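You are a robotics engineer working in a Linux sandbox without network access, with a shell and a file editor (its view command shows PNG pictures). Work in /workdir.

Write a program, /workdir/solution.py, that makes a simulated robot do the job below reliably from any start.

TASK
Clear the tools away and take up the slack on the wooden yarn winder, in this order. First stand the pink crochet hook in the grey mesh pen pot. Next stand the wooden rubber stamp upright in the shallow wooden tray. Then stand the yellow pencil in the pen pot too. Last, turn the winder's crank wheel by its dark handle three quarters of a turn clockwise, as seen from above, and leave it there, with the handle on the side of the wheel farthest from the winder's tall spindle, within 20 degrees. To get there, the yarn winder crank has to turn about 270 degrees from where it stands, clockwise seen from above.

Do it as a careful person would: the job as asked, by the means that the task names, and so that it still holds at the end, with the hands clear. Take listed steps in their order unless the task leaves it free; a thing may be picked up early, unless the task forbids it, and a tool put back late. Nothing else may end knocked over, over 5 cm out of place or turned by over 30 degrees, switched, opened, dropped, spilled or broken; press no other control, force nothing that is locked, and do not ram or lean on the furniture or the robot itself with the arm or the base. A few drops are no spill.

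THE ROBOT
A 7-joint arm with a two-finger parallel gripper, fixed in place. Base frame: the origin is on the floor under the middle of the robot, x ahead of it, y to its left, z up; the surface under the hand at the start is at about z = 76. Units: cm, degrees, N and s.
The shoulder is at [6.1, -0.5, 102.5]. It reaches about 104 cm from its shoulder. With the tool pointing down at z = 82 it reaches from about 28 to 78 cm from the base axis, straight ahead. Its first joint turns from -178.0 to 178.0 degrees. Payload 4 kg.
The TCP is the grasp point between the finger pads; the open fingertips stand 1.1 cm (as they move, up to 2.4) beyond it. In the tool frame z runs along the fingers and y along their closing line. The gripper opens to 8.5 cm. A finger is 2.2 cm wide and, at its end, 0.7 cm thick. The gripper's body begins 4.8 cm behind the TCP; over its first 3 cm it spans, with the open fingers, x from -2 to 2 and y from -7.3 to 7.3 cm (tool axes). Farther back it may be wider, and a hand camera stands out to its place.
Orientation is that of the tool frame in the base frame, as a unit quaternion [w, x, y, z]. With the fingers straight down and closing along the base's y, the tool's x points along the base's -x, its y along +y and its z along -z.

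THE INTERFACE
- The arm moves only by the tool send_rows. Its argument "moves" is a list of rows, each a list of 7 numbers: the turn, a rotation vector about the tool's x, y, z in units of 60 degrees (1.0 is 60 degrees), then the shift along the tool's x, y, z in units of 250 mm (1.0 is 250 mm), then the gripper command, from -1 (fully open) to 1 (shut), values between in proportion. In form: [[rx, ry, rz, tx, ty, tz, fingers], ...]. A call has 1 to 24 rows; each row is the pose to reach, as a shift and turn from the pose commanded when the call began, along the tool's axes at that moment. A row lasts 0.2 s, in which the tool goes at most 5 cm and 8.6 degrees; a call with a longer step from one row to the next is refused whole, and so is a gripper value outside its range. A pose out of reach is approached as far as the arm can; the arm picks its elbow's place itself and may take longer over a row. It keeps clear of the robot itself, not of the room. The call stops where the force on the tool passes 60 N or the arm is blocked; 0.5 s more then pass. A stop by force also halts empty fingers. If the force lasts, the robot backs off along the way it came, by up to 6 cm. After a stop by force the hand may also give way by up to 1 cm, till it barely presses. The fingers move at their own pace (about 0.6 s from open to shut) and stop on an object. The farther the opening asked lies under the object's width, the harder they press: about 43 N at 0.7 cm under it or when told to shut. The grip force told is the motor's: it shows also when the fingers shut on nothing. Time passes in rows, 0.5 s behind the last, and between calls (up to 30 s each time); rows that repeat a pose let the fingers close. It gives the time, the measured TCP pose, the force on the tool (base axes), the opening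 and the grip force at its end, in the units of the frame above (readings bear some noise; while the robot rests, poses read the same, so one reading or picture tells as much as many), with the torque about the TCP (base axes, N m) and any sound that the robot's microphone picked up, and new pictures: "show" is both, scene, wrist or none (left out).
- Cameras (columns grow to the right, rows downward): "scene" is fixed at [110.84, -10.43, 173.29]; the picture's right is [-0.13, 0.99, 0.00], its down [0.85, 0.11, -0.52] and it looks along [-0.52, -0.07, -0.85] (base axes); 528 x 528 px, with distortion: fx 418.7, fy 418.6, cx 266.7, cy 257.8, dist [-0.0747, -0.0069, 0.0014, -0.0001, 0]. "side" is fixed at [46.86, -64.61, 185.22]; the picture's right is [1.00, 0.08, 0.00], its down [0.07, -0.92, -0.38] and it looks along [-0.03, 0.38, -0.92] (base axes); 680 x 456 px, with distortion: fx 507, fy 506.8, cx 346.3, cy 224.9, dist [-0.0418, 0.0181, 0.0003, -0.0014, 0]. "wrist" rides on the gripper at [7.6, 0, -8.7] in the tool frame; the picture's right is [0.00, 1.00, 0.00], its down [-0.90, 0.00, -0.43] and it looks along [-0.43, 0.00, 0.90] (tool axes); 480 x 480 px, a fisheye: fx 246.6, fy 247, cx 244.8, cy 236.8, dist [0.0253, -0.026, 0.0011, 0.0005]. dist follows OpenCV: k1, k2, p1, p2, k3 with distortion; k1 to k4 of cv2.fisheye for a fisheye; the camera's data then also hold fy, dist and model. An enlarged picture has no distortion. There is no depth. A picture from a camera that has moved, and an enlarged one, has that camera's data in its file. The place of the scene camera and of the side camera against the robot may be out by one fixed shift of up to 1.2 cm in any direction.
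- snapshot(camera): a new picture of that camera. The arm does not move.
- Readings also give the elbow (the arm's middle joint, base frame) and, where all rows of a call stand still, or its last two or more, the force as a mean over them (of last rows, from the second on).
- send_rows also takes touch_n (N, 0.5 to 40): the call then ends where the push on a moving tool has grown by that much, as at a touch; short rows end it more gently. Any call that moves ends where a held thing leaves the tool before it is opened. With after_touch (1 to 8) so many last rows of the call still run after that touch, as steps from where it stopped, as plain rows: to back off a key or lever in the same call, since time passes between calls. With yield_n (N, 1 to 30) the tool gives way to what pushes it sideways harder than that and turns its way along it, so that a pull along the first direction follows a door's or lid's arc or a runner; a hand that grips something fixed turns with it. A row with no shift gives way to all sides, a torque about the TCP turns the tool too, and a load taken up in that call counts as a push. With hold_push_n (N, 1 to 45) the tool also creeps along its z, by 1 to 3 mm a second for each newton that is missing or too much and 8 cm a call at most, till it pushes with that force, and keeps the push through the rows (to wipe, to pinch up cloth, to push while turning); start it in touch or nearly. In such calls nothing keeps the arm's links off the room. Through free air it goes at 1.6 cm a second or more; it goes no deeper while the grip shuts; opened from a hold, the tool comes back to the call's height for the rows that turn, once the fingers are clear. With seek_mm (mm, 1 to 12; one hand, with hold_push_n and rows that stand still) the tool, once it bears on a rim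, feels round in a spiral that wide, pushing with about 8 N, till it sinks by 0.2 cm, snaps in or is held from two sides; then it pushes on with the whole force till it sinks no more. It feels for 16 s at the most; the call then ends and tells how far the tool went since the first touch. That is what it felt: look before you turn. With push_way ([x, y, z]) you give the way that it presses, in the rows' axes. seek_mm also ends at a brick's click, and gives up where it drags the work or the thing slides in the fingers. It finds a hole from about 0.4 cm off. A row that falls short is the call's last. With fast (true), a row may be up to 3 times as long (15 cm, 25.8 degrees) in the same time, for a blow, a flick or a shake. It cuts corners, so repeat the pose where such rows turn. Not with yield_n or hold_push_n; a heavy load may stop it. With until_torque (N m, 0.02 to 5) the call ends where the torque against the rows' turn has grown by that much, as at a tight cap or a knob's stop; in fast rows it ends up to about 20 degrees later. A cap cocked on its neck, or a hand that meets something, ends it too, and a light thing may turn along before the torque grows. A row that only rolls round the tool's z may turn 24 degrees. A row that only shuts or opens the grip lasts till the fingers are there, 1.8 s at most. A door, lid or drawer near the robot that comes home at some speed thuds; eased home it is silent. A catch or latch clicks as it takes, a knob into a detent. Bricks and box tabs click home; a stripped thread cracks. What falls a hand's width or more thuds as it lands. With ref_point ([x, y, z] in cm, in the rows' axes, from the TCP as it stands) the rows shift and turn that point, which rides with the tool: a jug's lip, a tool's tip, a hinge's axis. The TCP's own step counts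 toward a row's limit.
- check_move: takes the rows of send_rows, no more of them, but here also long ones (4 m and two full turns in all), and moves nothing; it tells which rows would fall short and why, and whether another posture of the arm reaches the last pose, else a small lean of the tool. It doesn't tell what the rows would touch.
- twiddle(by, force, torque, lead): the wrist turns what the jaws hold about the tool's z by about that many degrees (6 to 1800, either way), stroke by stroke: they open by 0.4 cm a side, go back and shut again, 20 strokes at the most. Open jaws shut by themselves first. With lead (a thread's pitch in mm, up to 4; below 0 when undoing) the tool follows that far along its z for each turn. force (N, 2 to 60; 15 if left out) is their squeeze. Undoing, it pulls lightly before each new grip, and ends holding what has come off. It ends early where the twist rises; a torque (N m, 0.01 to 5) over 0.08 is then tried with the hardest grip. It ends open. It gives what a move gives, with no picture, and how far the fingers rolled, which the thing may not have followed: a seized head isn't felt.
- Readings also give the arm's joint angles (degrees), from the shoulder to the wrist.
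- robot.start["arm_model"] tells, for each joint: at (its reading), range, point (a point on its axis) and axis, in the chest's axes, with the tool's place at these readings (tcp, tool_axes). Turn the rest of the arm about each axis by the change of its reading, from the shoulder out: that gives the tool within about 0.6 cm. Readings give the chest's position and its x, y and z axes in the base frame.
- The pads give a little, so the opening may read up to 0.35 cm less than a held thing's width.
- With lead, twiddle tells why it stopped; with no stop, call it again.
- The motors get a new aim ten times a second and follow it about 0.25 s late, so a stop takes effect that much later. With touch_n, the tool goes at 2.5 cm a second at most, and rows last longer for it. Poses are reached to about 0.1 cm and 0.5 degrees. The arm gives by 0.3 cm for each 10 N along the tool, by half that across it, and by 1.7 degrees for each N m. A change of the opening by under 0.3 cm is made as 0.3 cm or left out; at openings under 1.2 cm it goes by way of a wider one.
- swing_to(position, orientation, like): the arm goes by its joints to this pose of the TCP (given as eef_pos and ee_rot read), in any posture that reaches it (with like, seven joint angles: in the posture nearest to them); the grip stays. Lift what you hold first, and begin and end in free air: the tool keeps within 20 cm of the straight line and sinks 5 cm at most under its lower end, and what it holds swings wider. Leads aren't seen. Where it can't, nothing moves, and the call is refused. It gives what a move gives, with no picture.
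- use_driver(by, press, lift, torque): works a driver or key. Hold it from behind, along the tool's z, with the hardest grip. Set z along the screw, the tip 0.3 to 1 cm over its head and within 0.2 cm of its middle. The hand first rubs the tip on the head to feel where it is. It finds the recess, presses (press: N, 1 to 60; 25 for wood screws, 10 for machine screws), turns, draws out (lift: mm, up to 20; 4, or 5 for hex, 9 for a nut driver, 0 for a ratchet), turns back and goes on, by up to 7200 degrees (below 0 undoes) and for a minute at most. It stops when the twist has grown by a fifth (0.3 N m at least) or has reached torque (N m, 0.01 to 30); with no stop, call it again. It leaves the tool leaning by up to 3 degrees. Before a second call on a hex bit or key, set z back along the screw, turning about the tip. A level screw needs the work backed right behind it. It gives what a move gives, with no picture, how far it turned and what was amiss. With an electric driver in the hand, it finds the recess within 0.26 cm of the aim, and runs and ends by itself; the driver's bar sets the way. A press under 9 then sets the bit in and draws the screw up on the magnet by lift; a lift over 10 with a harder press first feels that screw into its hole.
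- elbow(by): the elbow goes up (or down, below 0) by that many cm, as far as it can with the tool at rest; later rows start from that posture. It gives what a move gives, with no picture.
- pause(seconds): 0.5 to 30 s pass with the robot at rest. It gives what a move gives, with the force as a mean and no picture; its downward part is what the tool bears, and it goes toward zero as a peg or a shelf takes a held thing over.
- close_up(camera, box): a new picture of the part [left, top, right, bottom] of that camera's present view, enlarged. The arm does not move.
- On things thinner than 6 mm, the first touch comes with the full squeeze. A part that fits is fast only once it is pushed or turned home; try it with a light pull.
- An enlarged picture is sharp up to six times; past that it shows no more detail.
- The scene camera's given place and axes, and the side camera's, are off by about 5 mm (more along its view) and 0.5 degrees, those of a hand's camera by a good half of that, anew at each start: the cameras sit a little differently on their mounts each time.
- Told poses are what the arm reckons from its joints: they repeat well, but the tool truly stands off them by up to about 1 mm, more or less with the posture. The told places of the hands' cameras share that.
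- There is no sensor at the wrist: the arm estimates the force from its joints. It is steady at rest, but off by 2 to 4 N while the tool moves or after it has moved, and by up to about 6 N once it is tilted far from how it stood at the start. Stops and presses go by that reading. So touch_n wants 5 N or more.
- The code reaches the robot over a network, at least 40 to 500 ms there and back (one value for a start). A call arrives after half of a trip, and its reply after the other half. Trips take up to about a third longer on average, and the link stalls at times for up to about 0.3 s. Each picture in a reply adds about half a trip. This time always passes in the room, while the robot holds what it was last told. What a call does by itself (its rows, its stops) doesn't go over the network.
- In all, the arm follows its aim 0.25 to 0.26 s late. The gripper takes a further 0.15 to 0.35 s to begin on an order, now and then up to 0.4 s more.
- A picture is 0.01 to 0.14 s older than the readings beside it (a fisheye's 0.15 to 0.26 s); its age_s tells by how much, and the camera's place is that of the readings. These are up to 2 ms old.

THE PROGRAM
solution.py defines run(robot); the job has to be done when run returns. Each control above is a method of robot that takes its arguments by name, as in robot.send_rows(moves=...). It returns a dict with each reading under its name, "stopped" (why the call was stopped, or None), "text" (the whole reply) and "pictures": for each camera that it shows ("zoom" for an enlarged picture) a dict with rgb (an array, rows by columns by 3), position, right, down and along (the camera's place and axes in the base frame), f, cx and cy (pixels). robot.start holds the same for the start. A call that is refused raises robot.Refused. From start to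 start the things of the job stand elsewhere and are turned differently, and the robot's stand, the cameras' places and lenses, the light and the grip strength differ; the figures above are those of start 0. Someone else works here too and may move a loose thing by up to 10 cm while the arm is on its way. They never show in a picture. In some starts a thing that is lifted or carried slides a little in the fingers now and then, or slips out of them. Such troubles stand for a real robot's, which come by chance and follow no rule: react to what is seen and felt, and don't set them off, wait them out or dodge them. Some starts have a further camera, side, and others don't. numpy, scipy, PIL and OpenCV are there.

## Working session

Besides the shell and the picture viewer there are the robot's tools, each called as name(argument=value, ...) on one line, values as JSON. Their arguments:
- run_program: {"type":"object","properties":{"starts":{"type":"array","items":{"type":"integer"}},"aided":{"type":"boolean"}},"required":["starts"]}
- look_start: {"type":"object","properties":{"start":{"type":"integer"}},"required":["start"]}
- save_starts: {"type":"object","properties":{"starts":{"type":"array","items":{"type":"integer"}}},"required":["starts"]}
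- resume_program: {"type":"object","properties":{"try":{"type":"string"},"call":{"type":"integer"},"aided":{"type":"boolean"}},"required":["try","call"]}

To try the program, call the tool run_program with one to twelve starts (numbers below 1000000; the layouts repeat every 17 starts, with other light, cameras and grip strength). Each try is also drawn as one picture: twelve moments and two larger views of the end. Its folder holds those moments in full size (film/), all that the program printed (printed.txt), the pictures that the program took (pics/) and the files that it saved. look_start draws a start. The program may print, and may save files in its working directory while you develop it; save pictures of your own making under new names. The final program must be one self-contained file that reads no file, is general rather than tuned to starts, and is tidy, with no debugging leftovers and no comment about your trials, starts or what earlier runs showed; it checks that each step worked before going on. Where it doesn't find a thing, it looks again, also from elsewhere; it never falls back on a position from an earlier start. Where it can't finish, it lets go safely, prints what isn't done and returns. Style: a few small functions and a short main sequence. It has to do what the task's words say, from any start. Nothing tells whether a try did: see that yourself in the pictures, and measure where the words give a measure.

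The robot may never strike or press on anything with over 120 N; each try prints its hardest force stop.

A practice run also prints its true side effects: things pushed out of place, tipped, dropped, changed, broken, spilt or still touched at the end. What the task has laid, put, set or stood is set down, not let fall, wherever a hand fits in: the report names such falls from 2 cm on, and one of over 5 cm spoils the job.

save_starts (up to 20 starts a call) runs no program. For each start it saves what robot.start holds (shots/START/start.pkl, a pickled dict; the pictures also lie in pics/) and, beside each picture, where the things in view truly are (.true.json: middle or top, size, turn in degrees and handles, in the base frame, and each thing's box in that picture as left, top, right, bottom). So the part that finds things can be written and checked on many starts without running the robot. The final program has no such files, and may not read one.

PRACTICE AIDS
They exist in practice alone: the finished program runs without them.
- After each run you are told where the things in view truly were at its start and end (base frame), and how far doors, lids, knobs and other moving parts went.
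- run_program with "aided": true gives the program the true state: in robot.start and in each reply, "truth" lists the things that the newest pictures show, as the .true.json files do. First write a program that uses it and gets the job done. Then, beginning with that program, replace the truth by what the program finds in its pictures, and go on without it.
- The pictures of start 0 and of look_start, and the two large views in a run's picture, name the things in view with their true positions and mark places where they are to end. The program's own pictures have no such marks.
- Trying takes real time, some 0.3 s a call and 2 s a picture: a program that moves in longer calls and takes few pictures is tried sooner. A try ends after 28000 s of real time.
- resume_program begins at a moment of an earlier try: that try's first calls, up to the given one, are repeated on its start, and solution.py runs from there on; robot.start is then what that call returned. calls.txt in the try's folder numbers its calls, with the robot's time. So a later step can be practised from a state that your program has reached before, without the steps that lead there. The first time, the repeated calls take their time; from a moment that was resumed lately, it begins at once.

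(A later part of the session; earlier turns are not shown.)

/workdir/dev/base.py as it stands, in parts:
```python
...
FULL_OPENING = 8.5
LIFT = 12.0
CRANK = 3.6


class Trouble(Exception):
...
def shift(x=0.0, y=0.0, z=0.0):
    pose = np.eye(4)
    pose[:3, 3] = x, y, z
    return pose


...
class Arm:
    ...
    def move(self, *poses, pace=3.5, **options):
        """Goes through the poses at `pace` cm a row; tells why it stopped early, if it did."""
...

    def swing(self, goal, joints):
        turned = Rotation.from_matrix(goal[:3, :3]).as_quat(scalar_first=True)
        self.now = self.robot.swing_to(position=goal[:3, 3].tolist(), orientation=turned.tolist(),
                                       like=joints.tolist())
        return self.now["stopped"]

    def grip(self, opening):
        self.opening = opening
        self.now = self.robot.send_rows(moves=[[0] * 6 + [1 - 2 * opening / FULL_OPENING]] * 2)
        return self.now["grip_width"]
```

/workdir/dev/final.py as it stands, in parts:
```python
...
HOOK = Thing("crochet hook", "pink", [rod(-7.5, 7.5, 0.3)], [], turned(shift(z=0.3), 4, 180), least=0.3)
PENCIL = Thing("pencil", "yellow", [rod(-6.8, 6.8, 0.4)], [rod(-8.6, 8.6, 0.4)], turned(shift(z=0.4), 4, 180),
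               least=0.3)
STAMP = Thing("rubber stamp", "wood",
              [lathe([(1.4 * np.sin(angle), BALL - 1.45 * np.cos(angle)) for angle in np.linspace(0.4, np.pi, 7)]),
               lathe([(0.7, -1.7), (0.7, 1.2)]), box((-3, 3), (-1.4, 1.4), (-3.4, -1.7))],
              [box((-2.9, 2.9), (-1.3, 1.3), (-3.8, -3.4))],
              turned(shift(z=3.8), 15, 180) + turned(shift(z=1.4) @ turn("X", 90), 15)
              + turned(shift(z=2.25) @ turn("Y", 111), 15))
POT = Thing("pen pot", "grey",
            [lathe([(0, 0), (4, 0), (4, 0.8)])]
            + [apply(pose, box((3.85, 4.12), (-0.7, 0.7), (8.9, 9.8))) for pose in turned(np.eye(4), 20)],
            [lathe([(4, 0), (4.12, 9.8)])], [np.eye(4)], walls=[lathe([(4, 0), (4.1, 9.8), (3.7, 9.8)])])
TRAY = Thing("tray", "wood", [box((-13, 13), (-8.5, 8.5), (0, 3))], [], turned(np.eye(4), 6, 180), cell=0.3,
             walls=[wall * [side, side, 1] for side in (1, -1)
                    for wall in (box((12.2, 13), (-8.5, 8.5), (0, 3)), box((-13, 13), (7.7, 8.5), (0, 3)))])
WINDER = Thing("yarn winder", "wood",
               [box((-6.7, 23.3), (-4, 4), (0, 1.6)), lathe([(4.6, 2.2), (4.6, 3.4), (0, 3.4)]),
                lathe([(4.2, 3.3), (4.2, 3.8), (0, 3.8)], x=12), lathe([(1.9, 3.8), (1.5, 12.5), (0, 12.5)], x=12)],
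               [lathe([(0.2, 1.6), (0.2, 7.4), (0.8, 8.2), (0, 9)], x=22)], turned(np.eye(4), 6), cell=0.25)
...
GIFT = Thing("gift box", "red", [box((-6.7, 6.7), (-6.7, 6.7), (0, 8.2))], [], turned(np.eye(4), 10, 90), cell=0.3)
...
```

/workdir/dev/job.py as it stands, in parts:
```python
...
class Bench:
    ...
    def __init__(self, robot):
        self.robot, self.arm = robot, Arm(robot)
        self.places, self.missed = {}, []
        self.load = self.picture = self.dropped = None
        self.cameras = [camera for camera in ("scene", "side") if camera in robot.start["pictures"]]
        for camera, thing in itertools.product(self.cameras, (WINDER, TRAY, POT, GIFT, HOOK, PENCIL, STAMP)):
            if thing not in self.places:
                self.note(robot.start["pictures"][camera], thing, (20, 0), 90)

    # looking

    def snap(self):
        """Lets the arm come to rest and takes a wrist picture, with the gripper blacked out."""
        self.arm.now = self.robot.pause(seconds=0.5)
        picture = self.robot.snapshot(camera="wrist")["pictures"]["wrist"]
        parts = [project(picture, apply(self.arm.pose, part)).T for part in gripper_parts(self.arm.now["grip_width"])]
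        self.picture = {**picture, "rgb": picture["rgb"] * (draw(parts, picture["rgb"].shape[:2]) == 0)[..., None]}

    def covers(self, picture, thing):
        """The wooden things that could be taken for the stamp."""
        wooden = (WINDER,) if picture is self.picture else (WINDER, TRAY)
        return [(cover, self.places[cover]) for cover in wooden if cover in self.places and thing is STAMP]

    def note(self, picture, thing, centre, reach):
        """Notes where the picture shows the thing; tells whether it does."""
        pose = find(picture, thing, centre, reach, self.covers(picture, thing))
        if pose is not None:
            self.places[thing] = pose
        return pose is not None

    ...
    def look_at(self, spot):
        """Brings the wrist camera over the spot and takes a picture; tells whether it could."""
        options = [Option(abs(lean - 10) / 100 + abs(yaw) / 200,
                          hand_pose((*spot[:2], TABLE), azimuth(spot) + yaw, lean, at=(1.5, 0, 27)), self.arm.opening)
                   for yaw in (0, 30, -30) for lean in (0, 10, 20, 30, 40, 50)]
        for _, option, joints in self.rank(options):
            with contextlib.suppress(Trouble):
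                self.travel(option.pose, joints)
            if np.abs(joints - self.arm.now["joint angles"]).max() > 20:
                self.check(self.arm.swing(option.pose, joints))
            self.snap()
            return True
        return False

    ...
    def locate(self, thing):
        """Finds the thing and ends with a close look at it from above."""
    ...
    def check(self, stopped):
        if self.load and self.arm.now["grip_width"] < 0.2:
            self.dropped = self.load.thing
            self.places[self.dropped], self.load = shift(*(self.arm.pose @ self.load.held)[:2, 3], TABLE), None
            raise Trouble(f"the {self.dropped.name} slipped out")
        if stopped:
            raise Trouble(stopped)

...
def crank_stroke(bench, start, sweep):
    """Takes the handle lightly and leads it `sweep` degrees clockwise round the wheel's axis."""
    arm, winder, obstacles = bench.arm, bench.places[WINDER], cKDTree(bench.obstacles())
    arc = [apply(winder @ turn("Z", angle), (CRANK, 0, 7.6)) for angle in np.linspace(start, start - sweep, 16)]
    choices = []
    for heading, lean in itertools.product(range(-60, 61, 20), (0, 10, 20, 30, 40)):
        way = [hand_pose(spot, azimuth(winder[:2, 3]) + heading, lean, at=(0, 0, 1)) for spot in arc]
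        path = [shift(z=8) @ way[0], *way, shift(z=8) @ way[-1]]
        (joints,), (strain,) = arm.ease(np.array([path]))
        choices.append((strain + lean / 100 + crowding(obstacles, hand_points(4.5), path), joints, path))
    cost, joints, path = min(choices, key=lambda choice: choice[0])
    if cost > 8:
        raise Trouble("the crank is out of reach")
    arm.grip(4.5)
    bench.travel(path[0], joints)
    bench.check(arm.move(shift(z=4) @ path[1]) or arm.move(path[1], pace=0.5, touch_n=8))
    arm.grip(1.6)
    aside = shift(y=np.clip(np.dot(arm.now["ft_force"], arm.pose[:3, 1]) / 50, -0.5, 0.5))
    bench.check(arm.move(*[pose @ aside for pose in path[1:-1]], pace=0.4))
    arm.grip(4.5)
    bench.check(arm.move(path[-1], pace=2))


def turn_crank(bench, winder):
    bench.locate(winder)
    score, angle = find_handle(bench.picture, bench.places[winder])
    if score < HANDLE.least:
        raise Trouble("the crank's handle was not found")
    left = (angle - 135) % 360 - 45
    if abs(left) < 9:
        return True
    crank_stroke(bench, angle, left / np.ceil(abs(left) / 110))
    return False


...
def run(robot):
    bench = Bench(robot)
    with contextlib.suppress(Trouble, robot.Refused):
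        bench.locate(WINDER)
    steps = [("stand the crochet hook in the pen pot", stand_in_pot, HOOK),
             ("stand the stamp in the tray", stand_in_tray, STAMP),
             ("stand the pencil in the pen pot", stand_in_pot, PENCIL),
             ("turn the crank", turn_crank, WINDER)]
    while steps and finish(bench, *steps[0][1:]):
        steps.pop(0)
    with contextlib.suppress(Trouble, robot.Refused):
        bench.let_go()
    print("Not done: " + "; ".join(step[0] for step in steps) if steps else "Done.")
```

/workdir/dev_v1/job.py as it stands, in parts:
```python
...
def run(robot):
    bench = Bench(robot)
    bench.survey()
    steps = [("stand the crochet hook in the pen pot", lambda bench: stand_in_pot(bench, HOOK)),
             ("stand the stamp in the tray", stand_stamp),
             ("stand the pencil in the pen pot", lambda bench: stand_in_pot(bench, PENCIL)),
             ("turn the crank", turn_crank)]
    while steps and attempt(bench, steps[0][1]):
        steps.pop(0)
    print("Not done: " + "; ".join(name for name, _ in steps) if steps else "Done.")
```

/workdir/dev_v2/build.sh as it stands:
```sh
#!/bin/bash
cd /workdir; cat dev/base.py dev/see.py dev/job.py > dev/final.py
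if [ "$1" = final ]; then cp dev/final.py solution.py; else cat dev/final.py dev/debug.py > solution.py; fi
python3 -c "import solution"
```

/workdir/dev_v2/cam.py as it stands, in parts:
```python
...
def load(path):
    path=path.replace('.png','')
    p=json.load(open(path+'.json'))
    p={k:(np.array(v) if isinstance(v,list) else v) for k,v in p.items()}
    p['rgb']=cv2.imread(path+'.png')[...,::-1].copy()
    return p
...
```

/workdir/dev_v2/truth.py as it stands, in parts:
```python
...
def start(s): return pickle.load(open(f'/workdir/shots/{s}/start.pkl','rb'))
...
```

```bash
cd /workdir && python3 - <<'E'
import re
p='dev/base.py'; s=open(p).read()
s=s.replace('''    def swing(self, goal, joints):
        turned = Rotation.from_matrix(goal[:3, :3]).as_quat(scalar_first=True)
        self.now = self.robot.swing_to(position=goal[:3, 3].tolist(), orientation=turned.tolist(),
                                       like=joints.tolist())
        return self.now["stopped"]

    def grip(self, opening):
        self.opening = opening
        self.now = self.robot.send_rows(moves=[[0] * 6 + [1 - 2 * opening / FULL_OPENING]] * 2)
''','''    def swing(self, goal, joints):
        """Goes to the goal in the posture nearest these joint angles, if the robot finds a way."""
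        quaternion = Rotation.from_matrix(goal[:3, :3]).as_quat(scalar_first=True)
        with contextlib.suppress(self.robot.Refused):
            self.now = self.robot.swing_to(position=goal[:3, 3].tolist(), orientation=quaternion.tolist(),
                                           like=joints.tolist())

    def grip(self, opening):
        """Drives the fingers to the opening; tells how wide they then are."""
        self.opening = min(opening, FULL_OPENING)
        self.now = self.robot.send_rows(moves=[[0] * 6 + [1 - 2 * self.opening / FULL_OPENING]] * 2)
''')
open(p,'w').write(s)
p='dev/job.py'; s=open(p).read()
s=s.replace('''        for camera, thing in itertools.product(self.cameras, (WINDER, TRAY, POT, GIFT, HOOK, PENCIL, STAMP)):
            if thing not in self.places:
                self.note(robot.start["pictures"][camera], thing, (20, 0), 90)

    # looking
''','''
    # looking

    def survey(self):
        """Notes where the fixed cameras show the things, then looks closely at the winder, which stands in the way."""
        for camera, thing in itertools.product(self.cameras, (WINDER, TRAY, POT, GIFT, HOOK, PENCIL, STAMP)):
            if thing not in self.places:
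                self.note(self.robot.start["pictures"][camera], thing, (20, 0), 90)
        with contextlib.suppress(Trouble):
            self.locate(WINDER)
''')
s=s.replace("self.check(self.arm.swing(option.pose, joints))","self.arm.swing(option.pose, joints)")
s=s.replace('''    bench.check(arm.move(path[-1], pace=2))
''','''    arm.move(shift(z=8) @ arm.pose, pace=2)
''')
s=s.replace("left / np.ceil(abs(left) / 110))","left / np.ceil(abs(left) / 110) + np.sign(left) * CRANK_LAG)")
s=s.replace('''    with contextlib.suppress(Trouble, robot.Refused):
        bench.locate(WINDER)
    steps =''','''    bench.survey()
    steps =''')
open(p,'w').write(s)
p='dev/base.py'; s=open(p).read()
s=s.replace("CRANK = 3.6\n","CRANK = 3.6\nCRANK_LAG = 8.0\n")
open(p,'w').write(s)
E
dev/build.sh; for d in runs/01[0-3]*; do ls $d/pics | grep -c side | tr '\n' ' '; done; echo; python3 - <<'E'
import pickle,glob
print([ (d.split('/')[1]) for d in sorted(glob.glob('shots/*/start.pkl')) if 'side' not in pickle.load(open(d,'rb'))['pictures']])
E
```

```text
2 2 2 2 2 2 16 2 2 2 2 2 2 2 2 2 2 2 2 2 2 2 2 2 2 2 
[]
```

run_program(starts=[926,1029,1132,1235,1338,1441,1544,1647,1750], aided=true)

```text
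start 926: the program ran to its end; ended at 370 s after 169 calls; force stops 0; side effects: none; picture: runs/015_start926/film.png
truly, at the start (base frame, cm): crochet hook middle [34.9, -29.7, 76.3], turned -171.0 degrees; pot top [48.8, -6.8, 76.4], turned 54.0 degrees; rubber stamp middle [68.5, -34.8, 79.9], turned 149.0 degrees; wooden tray top [76.7, 7.4, 76.3], turned 16.0 degrees; pencil middle [44.2, -13.6, 76.4], turned -57.0 degrees; yarn winder crank middle [61.2, -54.8, 79.4], turned to 0.0 degrees (shut 0.0, open 360.0); pen pot middle [48.8, -6.8, 80.9], turned 54.0 degrees
truly, at the end (base frame, cm): crochet hook middle [48.7, -8.1, 83.2], turned 96.0 degrees; pot top [48.5, -6.2, 76.4], turned 54.0 degrees; rubber stamp middle [76.4, 7.9, 80.2], turned -166.0 degrees; wooden tray top [76.7, 7.4, 76.3], turned 16.0 degrees; pencil middle [48.4, -4.4, 83.6], turned 68.0 degrees; yarn winder crank middle [61.2, -55.4, 79.4], turned to 271.3 degrees (shut 0.0, open 360.0); yarn winder spindle middle [70.0, -46.7, 83.0], turned to 813.8 degrees (shut 0.0, open 360.0); ink pad middle [50.5, -43.5, 76.8], turned -135.0 degrees; loose yarn middle [72.6, -36.2, 79.4]; index card middle [58.0, -30.4, 76.1], turned -132.0 degrees; box lid middle [87.7, -48.8, 83.1], turned -131.0 degrees; gift box middle [87.7, -48.8, 80.1], turned -131.0 degrees; desk lamp middle [91.2, -63.7, 98.8], turned 150.0 degrees; desk lamp switch middle [83.5, -67.6, 78.2], slid to -0.0 (shut 0.0, open 0.2); pen pot middle [48.5, -6.2, 80.9], turned 54.0 degrees
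truly, parts that move: yarn winder crank turns from 0 (shut) to 360 (open) degrees: 0 at the start, 0 to 271.3 on the way, 271.3 at the end; yarn winder spindle turns from 0 (shut) to 360 (open) degrees: 0 at the start, 0 to 813.9 on the way, 813.8 at the end; desk lamp switch slides from 0 (shut) to 2 (open) mm: -0 at the start, -0 to -0 on the way, -0 at the end; cream second upper arch turns from 0 (shut) to 180 (open) degrees: 168 at the start, 168 to 168 on the way, 168 at the end; cream second lower arch turns from 0 (shut) to 180 (open) degrees: 168 at the start, 168 to 168 on the way, 168 at the end; kitchen scale tare button slides from 0 (shut) to 2 (open) mm: -0 at the start, -0 to -0 on the way, -0 at the end
the fingers did not close on the pencil
Done.

start 1029: the program ran to its end; ended at 315 s after 146 calls; force stops 0; side effects: none; picture: runs/015_start1029/film.png
truly, at the start (base frame, cm): crochet hook middle [39.8, 9.1, 76.3], turned -164.0 degrees; pot top [60.6, 35.4, 76.4], turned -154.0 degrees; rubber stamp middle [61.0, 20.5, 79.8], turned 163.0 degrees; wooden tray top [50.5, 64.5, 76.3], turned -153.0 degrees; pencil middle [42.4, -6.0, 76.4], turned 134.0 degrees; yarn winder crank middle [82.1, -5.5, 79.4], turned to 0.0 degrees (shut 0.0, open 360.0); pen pot middle [60.6, 35.4, 80.9], turned -154.0 degrees; index card middle [62.5, 9.5, 76.1], turned -87.0 degrees; loose yarn middle [75.7, 22.9, 77.3]; ink pad middle [66.5, -5.0, 76.8], turned -90.0 degrees; yarn winder spindle middle [82.5, 6.5, 83.0], turned to 0.0 degrees (shut 0.0, open 360.0)
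truly, at the end (base frame, cm): crochet hook middle [60.9, 36.2, 82.5], turned -90.0 degrees; pot top [60.6, 35.3, 76.4], turned -154.0 degrees; rubber stamp middle [50.0, 64.2, 80.2], turned -121.0 degrees; wooden tray top [50.5, 64.5, 76.3], turned -153.0 degrees; pencil middle [60.0, 36.8, 83.5], turned -92.0 degrees; yarn winder crank middle [82.5, -5.9, 79.4], turned to 274.4 degrees (shut 0.0, open 360.0); yarn winder spindle middle [82.5, 6.5, 83.0], turned to 823.1 degrees (shut 0.0, open 360.0); loose yarn middle [77.0, 15.7, 79.4]; ink pad middle [66.5, -5.0, 76.8], turned -90.0 degrees; index card middle [62.5, 9.5, 76.1], turned -87.0 degrees; box lid middle [96.5, 17.5, 83.1], turned -86.0 degrees; gift box middle [96.5, 17.5, 80.1], turned -86.0 degrees; pen pot middle [60.6, 35.3, 80.9], turned -154.0 degrees; desk lamp middle [109.5, 9.4, 98.8], turned -165.0 degrees; desk lamp switch middle [106.9, 1.2, 78.2], slid to -0.0 (shut 0.0, open 0.2); kitchen scale tare button middle [98.9, 29.5, 77.9], slid to -0.0 (shut 0.0, open 0.2)
truly, parts that move: yarn winder crank turns from 0 (shut) to 360 (open) degrees: 0 at the start, 0 to 274.4 on the way, 274.4 at the end; yarn winder spindle turns from 0 (shut) to 360 (open) degrees: 0 at the start, 0 to 823.1 on the way, 823.1 at the end; desk lamp switch slides from 0 (shut) to 2 (open) mm: -0 at the start, -0 to -0 on the way, -0 at the end; kitchen scale tare button slides from 0 (shut) to 2 (open) mm: -0 at the start, -0 to -0 on the way, -0 at the end; cream second upper arch turns from 0 (shut) to 180 (open) degrees: 168 at the start, 168 to 168 on the way, 168 at the end; cream second lower arch turns from 0 (shut) to 180 (open) degrees: 168 at the start, 168 to 168 on the way, 168 at the end
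Done.

start 1132: the program ran to its end; ended at 361 s after 143 calls; force stops 0; side effects: none; picture: runs/015_start1132/film.png
truly, at the start (base frame, cm): crochet hook middle [33.1, 45.8, 76.3], turned 167.0 degrees; pot top [48.4, 52.2, 76.4], turned -85.0 degrees; rubber stamp middle [62.9, 40.6, 79.8], turned 99.0 degrees; wooden tray top [42.9, 74.4, 76.3], turned -86.0 degrees; pencil middle [35.6, 26.3, 76.4], turned 52.0 degrees; yarn winder crank middle [72.1, 24.5, 79.4], turned to 0.0 degrees (shut 0.0, open 360.0); pen pot middle [48.4, 52.2, 80.9], turned -85.0 degrees; index card middle [52.5, 39.5, 76.1], turned -87.0 degrees
truly, at the end (base frame, cm): crochet hook middle [48.9, 53.5, 82.8], turned 110.0 degrees; pot top [48.4, 52.2, 76.4], turned -85.0 degrees; rubber stamp middle [43.0, 74.3, 80.2], turned 168.0 degrees; wooden tray top [42.9, 74.4, 76.3], turned -86.0 degrees; pencil middle [47.5, 53.6, 83.6], turned 118.0 degrees; yarn winder crank middle [72.5, 24.1, 79.4], turned to 272.6 degrees (shut 0.0, open 360.0); yarn winder spindle middle [72.5, 36.5, 83.0], turned to 817.8 degrees (shut 0.0, open 360.0); loose yarn middle [67.0, 45.8, 79.4]; ink pad middle [56.5, 25.0, 76.8], turned -90.0 degrees; index card middle [52.5, 39.5, 76.1], turned -87.0 degrees; box lid middle [86.5, 47.5, 83.1], turned -86.0 degrees; gift box middle [86.5, 47.5, 80.1], turned -86.0 degrees; pen pot middle [48.4, 52.2, 80.9], turned -85.0 degrees; desk lamp middle [99.5, 39.4, 98.8], turned -165.0 degrees; desk lamp switch middle [96.9, 31.3, 78.2], slid to -0.0 (shut 0.0, open 0.2); kitchen scale tare button middle [88.9, 59.5, 77.9], slid to -0.0 (shut 0.0, open 0.2)
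truly, parts that move: yarn winder crank turns from 0 (shut) to 360 (open) degrees: 0 at the start, 0 to 272.6 on the way, 272.6 at the end; yarn winder spindle turns from 0 (shut) to 360 (open) degrees: 0 at the start, 0 to 817.8 on the way, 817.8 at the end; desk lamp switch slides from 0 (shut) to 2 (open) mm: -0 at the start, -0 to -0 on the way, -0 at the end; kitchen scale tare button slides from 0 (shut) to 2 (open) mm: -0 at the start, -0 to -0 on the way, -0 at the end; cream second upper arch turns from 0 (shut) to 180 (open) degrees: 168 at the start, 168 to 168 on the way, 168 at the end; cream second lower arch turns from 0 (shut) to 180 (open) degrees: 168 at the start, 168 to 168 on the way, 168 at the end
Done.

start 1235: the program ran to its end; ended at 585 s after 249 calls; force stops 0; side effects: maker tray was pushed out of place; picture: runs/015_start1235/film.png
truly, at the start (base frame, cm): crochet hook middle [49.3, -7.0, 76.3], turned -3.0 degrees; pot top [37.0, 18.3, 76.4], turned 125.0 degrees; rubber stamp middle [70.2, 3.8, 79.9], turned 52.0 degrees; wooden tray top [46.5, 55.0, 76.3], turned -109.0 degrees; pencil middle [45.9, -11.6, 76.4], turned -170.0 degrees; yarn winder crank middle [82.1, -15.5, 79.4], turned to 0.0 degrees (shut 0.0, open 360.0); index card middle [62.5, -0.5, 76.1], turned -87.0 degrees; pen pot middle [37.0, 18.3, 80.9], turned 125.0 degrees; ink pad middle [66.5, -15.0, 76.8], turned -90.0 degrees; loose yarn middle [75.7, 12.9, 77.3]; yarn winder spindle middle [82.5, -3.5, 83.0], turned to 0.0 degrees (shut 0.0, open 360.0)
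truly, at the end (base frame, cm): crochet hook middle [35.8, 19.9, 83.2], turned -56.0 degrees; pot top [37.0, 18.3, 76.4], turned 125.0 degrees; rubber stamp middle [37.1, 64.1, 80.2], turned -116.0 degrees; wooden tray top [37.1, 63.6, 76.3], turned -122.0 degrees; pencil middle [38.0, 17.0, 83.5], turned 103.0 degrees; yarn winder crank middle [82.6, -15.9, 79.4], turned to 261.7 degrees (shut 0.0, open 360.0); yarn winder spindle middle [82.5, -3.5, 83.0], turned to 785.2 degrees (shut 0.0, open 360.0); loose yarn middle [76.9, 6.0, 79.3]; ink pad middle [66.5, -15.0, 76.8], turned -90.0 degrees; index card middle [62.5, -0.5, 76.1], turned -87.0 degrees; box lid middle [96.5, 7.5, 83.1], turned -86.0 degrees; gift box middle [96.5, 7.5, 80.1], turned -86.0 degrees; desk lamp middle [109.5, -0.6, 98.8], turned -165.0 degrees; desk lamp switch middle [106.9, -8.8, 78.2], slid to -0.0 (shut 0.0, open 0.2); kitchen scale tare button middle [98.9, 19.5, 77.9], slid to -0.0 (shut 0.0, open 0.2)
truly, parts that move: yarn winder crank turns from 0 (shut) to 360 (open) degrees: 0 at the start, -0.5 to 261.7 on the way, 261.7 at the end; yarn winder spindle turns from 0 (shut) to 360 (open) degrees: 0 at the start, -1.6 to 785.2 on the way, 785.2 at the end; kitchen scale tare button slides from 0 (shut) to 2 (open) mm: -0 at the start, -0 to -0 on the way, -0 at the end; desk lamp switch slides from 0 (shut) to 2 (open) mm: -0 at the start, -0 to -0 on the way, -0 at the end; cream second upper arch turns from 0 (shut) to 180 (open) degrees: 168 at the start, 168 to 168 on the way, 168 at the end; cream second lower arch turns from 0 (shut) to 180 (open) degrees: 168 at the start, 168 to 168 on the way, 168 at the end; cream first upper arch turns from 0 (shut) to 180 (open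) degrees: 172 at the start, 172 to 172 on the way, 172 at the end; red first upper arch turns from 0 (shut) to 180 (open) degrees: 0 at the start, 0 to 0 on the way, 0 at the end
the rubber stamp slipped out
the rubber stamp slipped out
the rubber stamp slipped out
the rubber stamp met something on its way down
Done.

start 1338: the program ran to its end; ended at 450 s after 189 calls; force stops 0; side effects: none; picture: runs/015_start1338/film.png
truly, at the start (base frame, cm): crochet hook middle [35.6, 28.4, 76.3], turned -15.0 degrees; pot top [42.4, 40.3, 76.4], turned 20.0 degrees; rubber stamp middle [82.1, 10.2, 79.8], turned 126.0 degrees; wooden tray top [33.7, 69.1, 76.3], turned -36.0 degrees; pencil middle [30.0, 18.0, 76.4], turned -160.0 degrees; yarn winder crank middle [72.1, 4.5, 79.4], turned to 0.0 degrees (shut 0.0, open 360.0); pen pot middle [42.4, 40.3, 80.9], turned 20.0 degrees; index card middle [52.5, 19.5, 76.1], turned -87.0 degrees; wooden tray middle [33.7, 69.1, 77.5], turned -36.0 degrees
truly, at the end (base frame, cm): crochet hook middle [41.9, 41.3, 82.8], turned 122.0 degrees; pot top [42.4, 40.3, 76.4], turned 20.0 degrees; rubber stamp middle [33.5, 68.7, 80.2], turned -83.0 degrees; wooden tray top [33.7, 69.0, 76.3], turned -36.0 degrees; pencil middle [43.4, 38.9, 83.5], turned 157.0 degrees; yarn winder crank middle [72.5, 4.1, 79.4], turned to 266.3 degrees (shut 0.0, open 360.0); yarn winder spindle middle [72.5, 16.5, 83.0], turned to 798.9 degrees (shut 0.0, open 360.0); loose yarn middle [66.9, 25.9, 79.4]; ink pad middle [56.5, 5.0, 76.8], turned -90.0 degrees; index card middle [52.5, 19.5, 76.1], turned -87.0 degrees; box lid middle [86.5, 27.5, 83.1], turned -86.0 degrees; gift box middle [86.5,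 27.5, 80.1], turned -86.0 degrees; desk lamp middle [99.5, 19.4, 98.8], turned -165.0 degrees; desk lamp switch middle [96.9, 11.2, 78.2], slid to -0.0 (shut 0.0, open 0.2); pen pot middle [42.4, 40.3, 80.9], turned 20.0 degrees; kitchen scale tare button middle [88.9, 39.5, 77.9], slid to -0.0 (shut 0.0, open 0.2)
truly, parts that move: yarn winder crank turns from 0 (shut) to 360 (open) degrees: 0 at the start, 0 to 266.3 on the way, 266.3 at the end; yarn winder spindle turns from 0 (shut) to 360 (open) degrees: 0 at the start, 0 to 798.9 on the way, 798.9 at the end; desk lamp switch slides from 0 (shut) to 2 (open) mm: -0 at the start, -0 to -0 on the way, -0 at the end; kitchen scale tare button slides from 0 (shut) to 2 (open) mm: -0 at the start, -0 to -0 on the way, -0 at the end; cream second upper arch turns from 0 (shut) to 180 (open) degrees: 168 at the start, 168 to 168 on the way, 168 at the end; cream second lower arch turns from 0 (shut) to 180 (open) degrees: 168 at the start, 168 to 168 on the way, 168 at the end
the rubber stamp slipped out
the rubber stamp is not where it was
Done.

start 1441: the program ran to its end; ended at 351 s after 142 calls; force stops 0; side effects: none; picture: runs/015_start1441/film.png
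truly, at the start (base frame, cm): crochet hook middle [43.7, 16.2, 76.3], turned -145.0 degrees; pot top [51.9, 45.7, 76.4], turned -55.0 degrees; rubber stamp middle [68.4, 18.1, 79.9], turned 157.0 degrees; wooden tray top [45.0, 70.1, 76.3], turned -52.0 degrees; pencil middle [48.3, 24.8, 76.4], turned -176.0 degrees; yarn winder crank middle [77.1, -0.5, 79.4], turned to 0.0 degrees (shut 0.0, open 360.0); ink pad middle [61.5, 0.0, 76.8], turned -90.0 degrees
truly, at the end (base frame, cm): crochet hook middle [52.4, 46.7, 82.6], turned -72.0 degrees; pot top [51.9, 45.6, 76.4], turned -55.0 degrees; rubber stamp middle [44.7, 70.4, 80.2], turned -82.0 degrees; wooden tray top [45.0, 70.1, 76.3], turned -52.0 degrees; pencil middle [51.4, 47.1, 83.5], turned -73.0 degrees; yarn winder crank middle [77.5, -0.9, 79.4], turned to 271.5 degrees (shut 0.0, open 360.0); yarn winder spindle middle [77.5, 11.5, 83.0], turned to 814.4 degrees (shut 0.0, open 360.0); loose yarn middle [72.0, 20.8, 79.4]; ink pad middle [61.5, 0.0, 76.8], turned -90.0 degrees; index card middle [57.5, 14.5, 76.1], turned -87.0 degrees; box lid middle [91.5, 22.5, 83.1], turned -86.0 degrees; gift box middle [91.5, 22.5, 80.1], turned -86.0 degrees; desk lamp middle [104.5, 14.4, 98.8], turned -165.0 degrees; desk lamp switch middle [101.9, 6.2, 78.2], slid to -0.0 (shut 0.0, open 0.2); kitchen scale tare button middle [93.9, 34.5, 77.9], slid to -0.0 (shut 0.0, open 0.2)
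truly, parts that move: yarn winder crank turns from 0 (shut) to 360 (open) degrees: 0 at the start, 0 to 271.5 on the way, 271.5 at the end; yarn winder spindle turns from 0 (shut) to 360 (open) degrees: 0 at the start, 0 to 814.5 on the way, 814.4 at the end; desk lamp switch slides from 0 (shut) to 2 (open) mm: -0 at the start, -0 to -0 on the way, -0 at the end; kitchen scale tare button slides from 0 (shut) to 2 (open) mm: -0 at the start, -0 to -0 on the way, -0 at the end; cream second upper arch turns from 0 (shut) to 180 (open) degrees: 168 at the start, 168 to 168 on the way, 168 at the end; cream second lower arch turns from 0 (shut) to 180 (open) degrees: 168 at the start, 168 to 168 on the way, 168 at the end
Done.

start 1544: the program ran to its end; ended at 427 s after 177 calls; force stops 0; side effects: none; picture: runs/015_start1544/film.png
truly, at the start (base frame, cm): crochet hook middle [50.4, -10.6, 76.3], turned -48.0 degrees; pot top [75.6, -10.8, 76.4], turned -89.0 degrees; rubber stamp middle [66.7, -40.1, 77.4], turned -19.0 degrees; wooden tray top [83.5, 22.3, 76.3], turned -2.0 degrees; pencil middle [37.6, -20.8, 76.4], turned -73.0 degrees; yarn winder crank middle [61.2, -54.8, 79.4], turned to 0.0 degrees (shut 0.0, open 360.0); index card middle [58.0, -30.4, 76.1], turned -132.0 degrees; ink pad middle [50.5, -43.5, 76.8], turned -135.0 degrees; pen pot middle [75.6, -10.8, 80.9], turned -89.0 degrees; yarn winder spindle middle [70.0, -46.7, 83.0], turned to 0.0 degrees (shut 0.0, open 360.0); loose yarn middle [76.8, -30.2, 77.3]
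truly, at the end (base frame, cm): crochet hook middle [76.3, -11.5, 82.8], turned -64.0 degrees; pot top [75.5, -10.7, 76.4], turned -89.0 degrees; rubber stamp middle [83.4, 22.3, 80.2], turned 163.0 degrees; wooden tray top [83.5, 22.3, 76.3], turned -2.0 degrees; pencil middle [75.6, -12.5, 83.7], turned -57.0 degrees; yarn winder crank middle [61.3, -55.5, 79.4], turned to 262.6 degrees (shut 0.0, open 360.0); yarn winder spindle middle [70.0, -46.7, 83.0], turned to 787.8 degrees (shut 0.0, open 360.0); ink pad middle [50.5, -43.5, 76.8], turned -135.0 degrees; loose yarn middle [72.7, -36.0, 79.3]; index card middle [58.0, -30.4, 76.1], turned -132.0 degrees; box lid middle [87.7, -48.8, 83.1], turned -131.0 degrees; gift box middle [87.7, -48.8, 80.1], turned -131.0 degrees; desk lamp middle [91.2, -63.7, 98.8], turned 150.0 degrees; desk lamp switch middle [83.5, -67.6, 78.2], slid to -0.0 (shut 0.0, open 0.2); pen pot middle [75.5, -10.7, 80.9], turned -89.0 degrees
truly, parts that move: yarn winder crank turns from 0 (shut) to 360 (open) degrees: 0 at the start, -1.4 to 262.6 on the way, 262.6 at the end; yarn winder spindle turns from 0 (shut) to 360 (open) degrees: 0 at the start, -4.3 to 787.8 on the way, 787.8 at the end; desk lamp switch slides from 0 (shut) to 2 (open) mm: -0 at the start, -0 to -0 on the way, -0 at the end; cream second upper arch turns from 0 (shut) to 180 (open) degrees: 168 at the start, 168 to 168 on the way, 168 at the end; cream second lower arch turns from 0 (shut) to 180 (open) degrees: 168 at the start, 168 to 168 on the way, 168 at the end; kitchen scale tare button slides from 0 (shut) to 2 (open) mm: -0 at the start, -0 to -0 on the way, -0 at the end
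the pencil slipped out
Done.

start 1647: the program ran to its end; ended at 358 s after 156 calls; force stops 0; side effects: none; picture: runs/015_start1647/film.png
truly, at the start (base frame, cm): crochet hook middle [26.2, 30.6, 76.3], turned -124.0 degrees; pot top [37.2, 44.6, 76.4], turned -171.0 degrees; rubber stamp middle [54.9, 42.9, 79.8], turned 21.0 degrees; wooden tray top [35.5, 70.8, 76.3], turned 127.0 degrees; pencil middle [36.0, 16.2, 76.4], turned 69.0 degrees; yarn winder crank middle [72.1, 14.5, 79.4], turned to 0.0 degrees (shut 0.0, open 360.0); ink pad middle [56.5, 15.0, 76.8], turned -90.0 degrees
truly, at the end (base frame, cm): crochet hook middle [35.7, 46.5, 83.4], turned -53.0 degrees; pot top [37.2, 44.6, 76.4], turned -171.0 degrees; rubber stamp middle [35.3, 70.9, 80.2], turned 81.0 degrees; wooden tray top [35.5, 70.8, 76.3], turned 127.0 degrees; pencil middle [38.7, 44.9, 83.6], turned 7.0 degrees; yarn winder crank middle [72.5, 14.1, 79.4], turned to 273.9 degrees (shut 0.0, open 360.0); yarn winder spindle middle [72.5, 26.5, 83.0], turned to 821.6 degrees (shut 0.0, open 360.0); loose yarn middle [67.2, 35.6, 79.6]; ink pad middle [56.5, 15.0, 76.8], turned -90.0 degrees; index card middle [52.5, 29.5, 76.1], turned -87.0 degrees; box lid middle [86.5, 37.5, 83.1], turned -86.0 degrees; gift box middle [86.5, 37.5, 80.1], turned -86.0 degrees; desk lamp middle [99.5, 29.4, 98.8], turned -165.0 degrees; desk lamp switch middle [96.9, 21.2, 78.2], slid to -0.0 (shut 0.0, open 0.2); kitchen scale tare button middle [88.9, 49.5, 77.9], slid to -0.0 (shut 0.0, open 0.2); pen pot middle [37.2, 44.6, 80.9], turned -171.0 degrees
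truly, parts that move: yarn winder crank turns from 0 (shut) to 360 (open) degrees: 0 at the start, -1.6 to 282.8 on the way, 273.9 at the end; yarn winder spindle turns from 0 (shut) to 360 (open) degrees: 0 at the start, -4.7 to 848.5 on the way, 821.6 at the end; desk lamp switch slides from 0 (shut) to 2 (open) mm: -0 at the start, -0 to -0 on the way, -0 at the end; kitchen scale tare button slides from 0 (shut) to 2 (open) mm: -0 at the start, -0 to -0 on the way, -0 at the end; cream second upper arch turns from 0 (shut) to 180 (open) degrees: 168 at the start, 168 to 168 on the way, 168 at the end; cream second lower arch turns from 0 (shut) to 180 (open) degrees: 168 at the start, 168 to 168 on the way, 168 at the end
Done.

start 1750: the program ran to its end; ended at 313 s after 133 calls; force stops 0; side effects: none; picture: runs/015_start1750/film.png
truly, at the start (base frame, cm): crochet hook middle [40.9, 23.9, 76.3], turned -94.0 degrees; pot top [56.8, 45.8, 76.4], turned 150.0 degrees; rubber stamp middle [66.7, 15.7, 79.8], turned -96.0 degrees; wooden tray top [41.8, 69.2, 76.3], turned -22.0 degrees; pencil middle [41.7, 0.0, 76.4], turned 20.0 degrees; yarn winder crank middle [77.1, -0.5, 79.4], turned to 0.0 degrees (shut 0.0, open 360.0); index card middle [57.5, 14.5, 76.1], turned -87.0 degrees; pen pot middle [56.8, 45.8, 80.9], turned 150.0 degrees; ink pad middle [61.5, 0.0, 76.8], turned -90.0 degrees; loose yarn middle [70.7, 27.9, 77.3]
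truly, at the end (base frame, cm): crochet hook middle [56.5, 46.5, 82.5], turned -84.0 degrees; pot top [56.8, 45.7, 76.4], turned 150.0 degrees; rubber stamp middle [41.7, 69.5, 80.2], turned -82.0 degrees; wooden tray top [41.8, 69.2, 76.3], turned -22.0 degrees; pencil middle [57.4, 47.5, 83.7], turned 103.0 degrees; yarn winder crank middle [77.5, -0.9, 79.4], turned to 265.7 degrees (shut 0.0, open 360.0); yarn winder spindle middle [77.5, 11.5, 83.0], turned to 797.0 degrees (shut 0.0, open 360.0); loose yarn middle [71.9, 20.9, 79.4]; ink pad middle [61.5, 0.0, 76.8], turned -90.0 degrees; index card middle [57.5, 14.5, 76.1], turned -87.0 degrees; box lid middle [91.5, 22.5, 83.1], turned -86.0 degrees; gift box middle [91.5, 22.5, 80.1], turned -86.0 degrees; desk lamp middle [104.5, 14.4, 98.8], turned -165.0 degrees; desk lamp switch middle [101.9, 6.3, 78.2], slid to -0.0 (shut 0.0, open 0.2); kitchen scale tare button middle [93.9, 34.5, 77.9], slid to -0.0 (shut 0.0, open 0.2)
truly, parts that move: yarn winder crank turns from 0 (shut) to 360 (open) degrees: 0 at the start, 0 to 265.8 on the way, 265.7 at the end; yarn winder spindle turns from 0 (shut) to 360 (open) degrees: 0 at the start, 0 to 797.4 on the way, 797 at the end; desk lamp switch slides from 0 (shut) to 2 (open) mm: -0 at the start, -0 to -0 on the way, -0 at the end; kitchen scale tare button slides from 0 (shut) to 2 (open) mm: -0 at the start, -0 to -0 on the way, -0 at the end; cream second upper arch turns from 0 (shut) to 180 (open) degrees: 168 at the start, 168 to 168 on the way, 168 at the end; cream second lower arch turns from 0 (shut) to 180 (open) degrees: 168 at the start, 168 to 168 on the way, 168 at the end
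Done.
```

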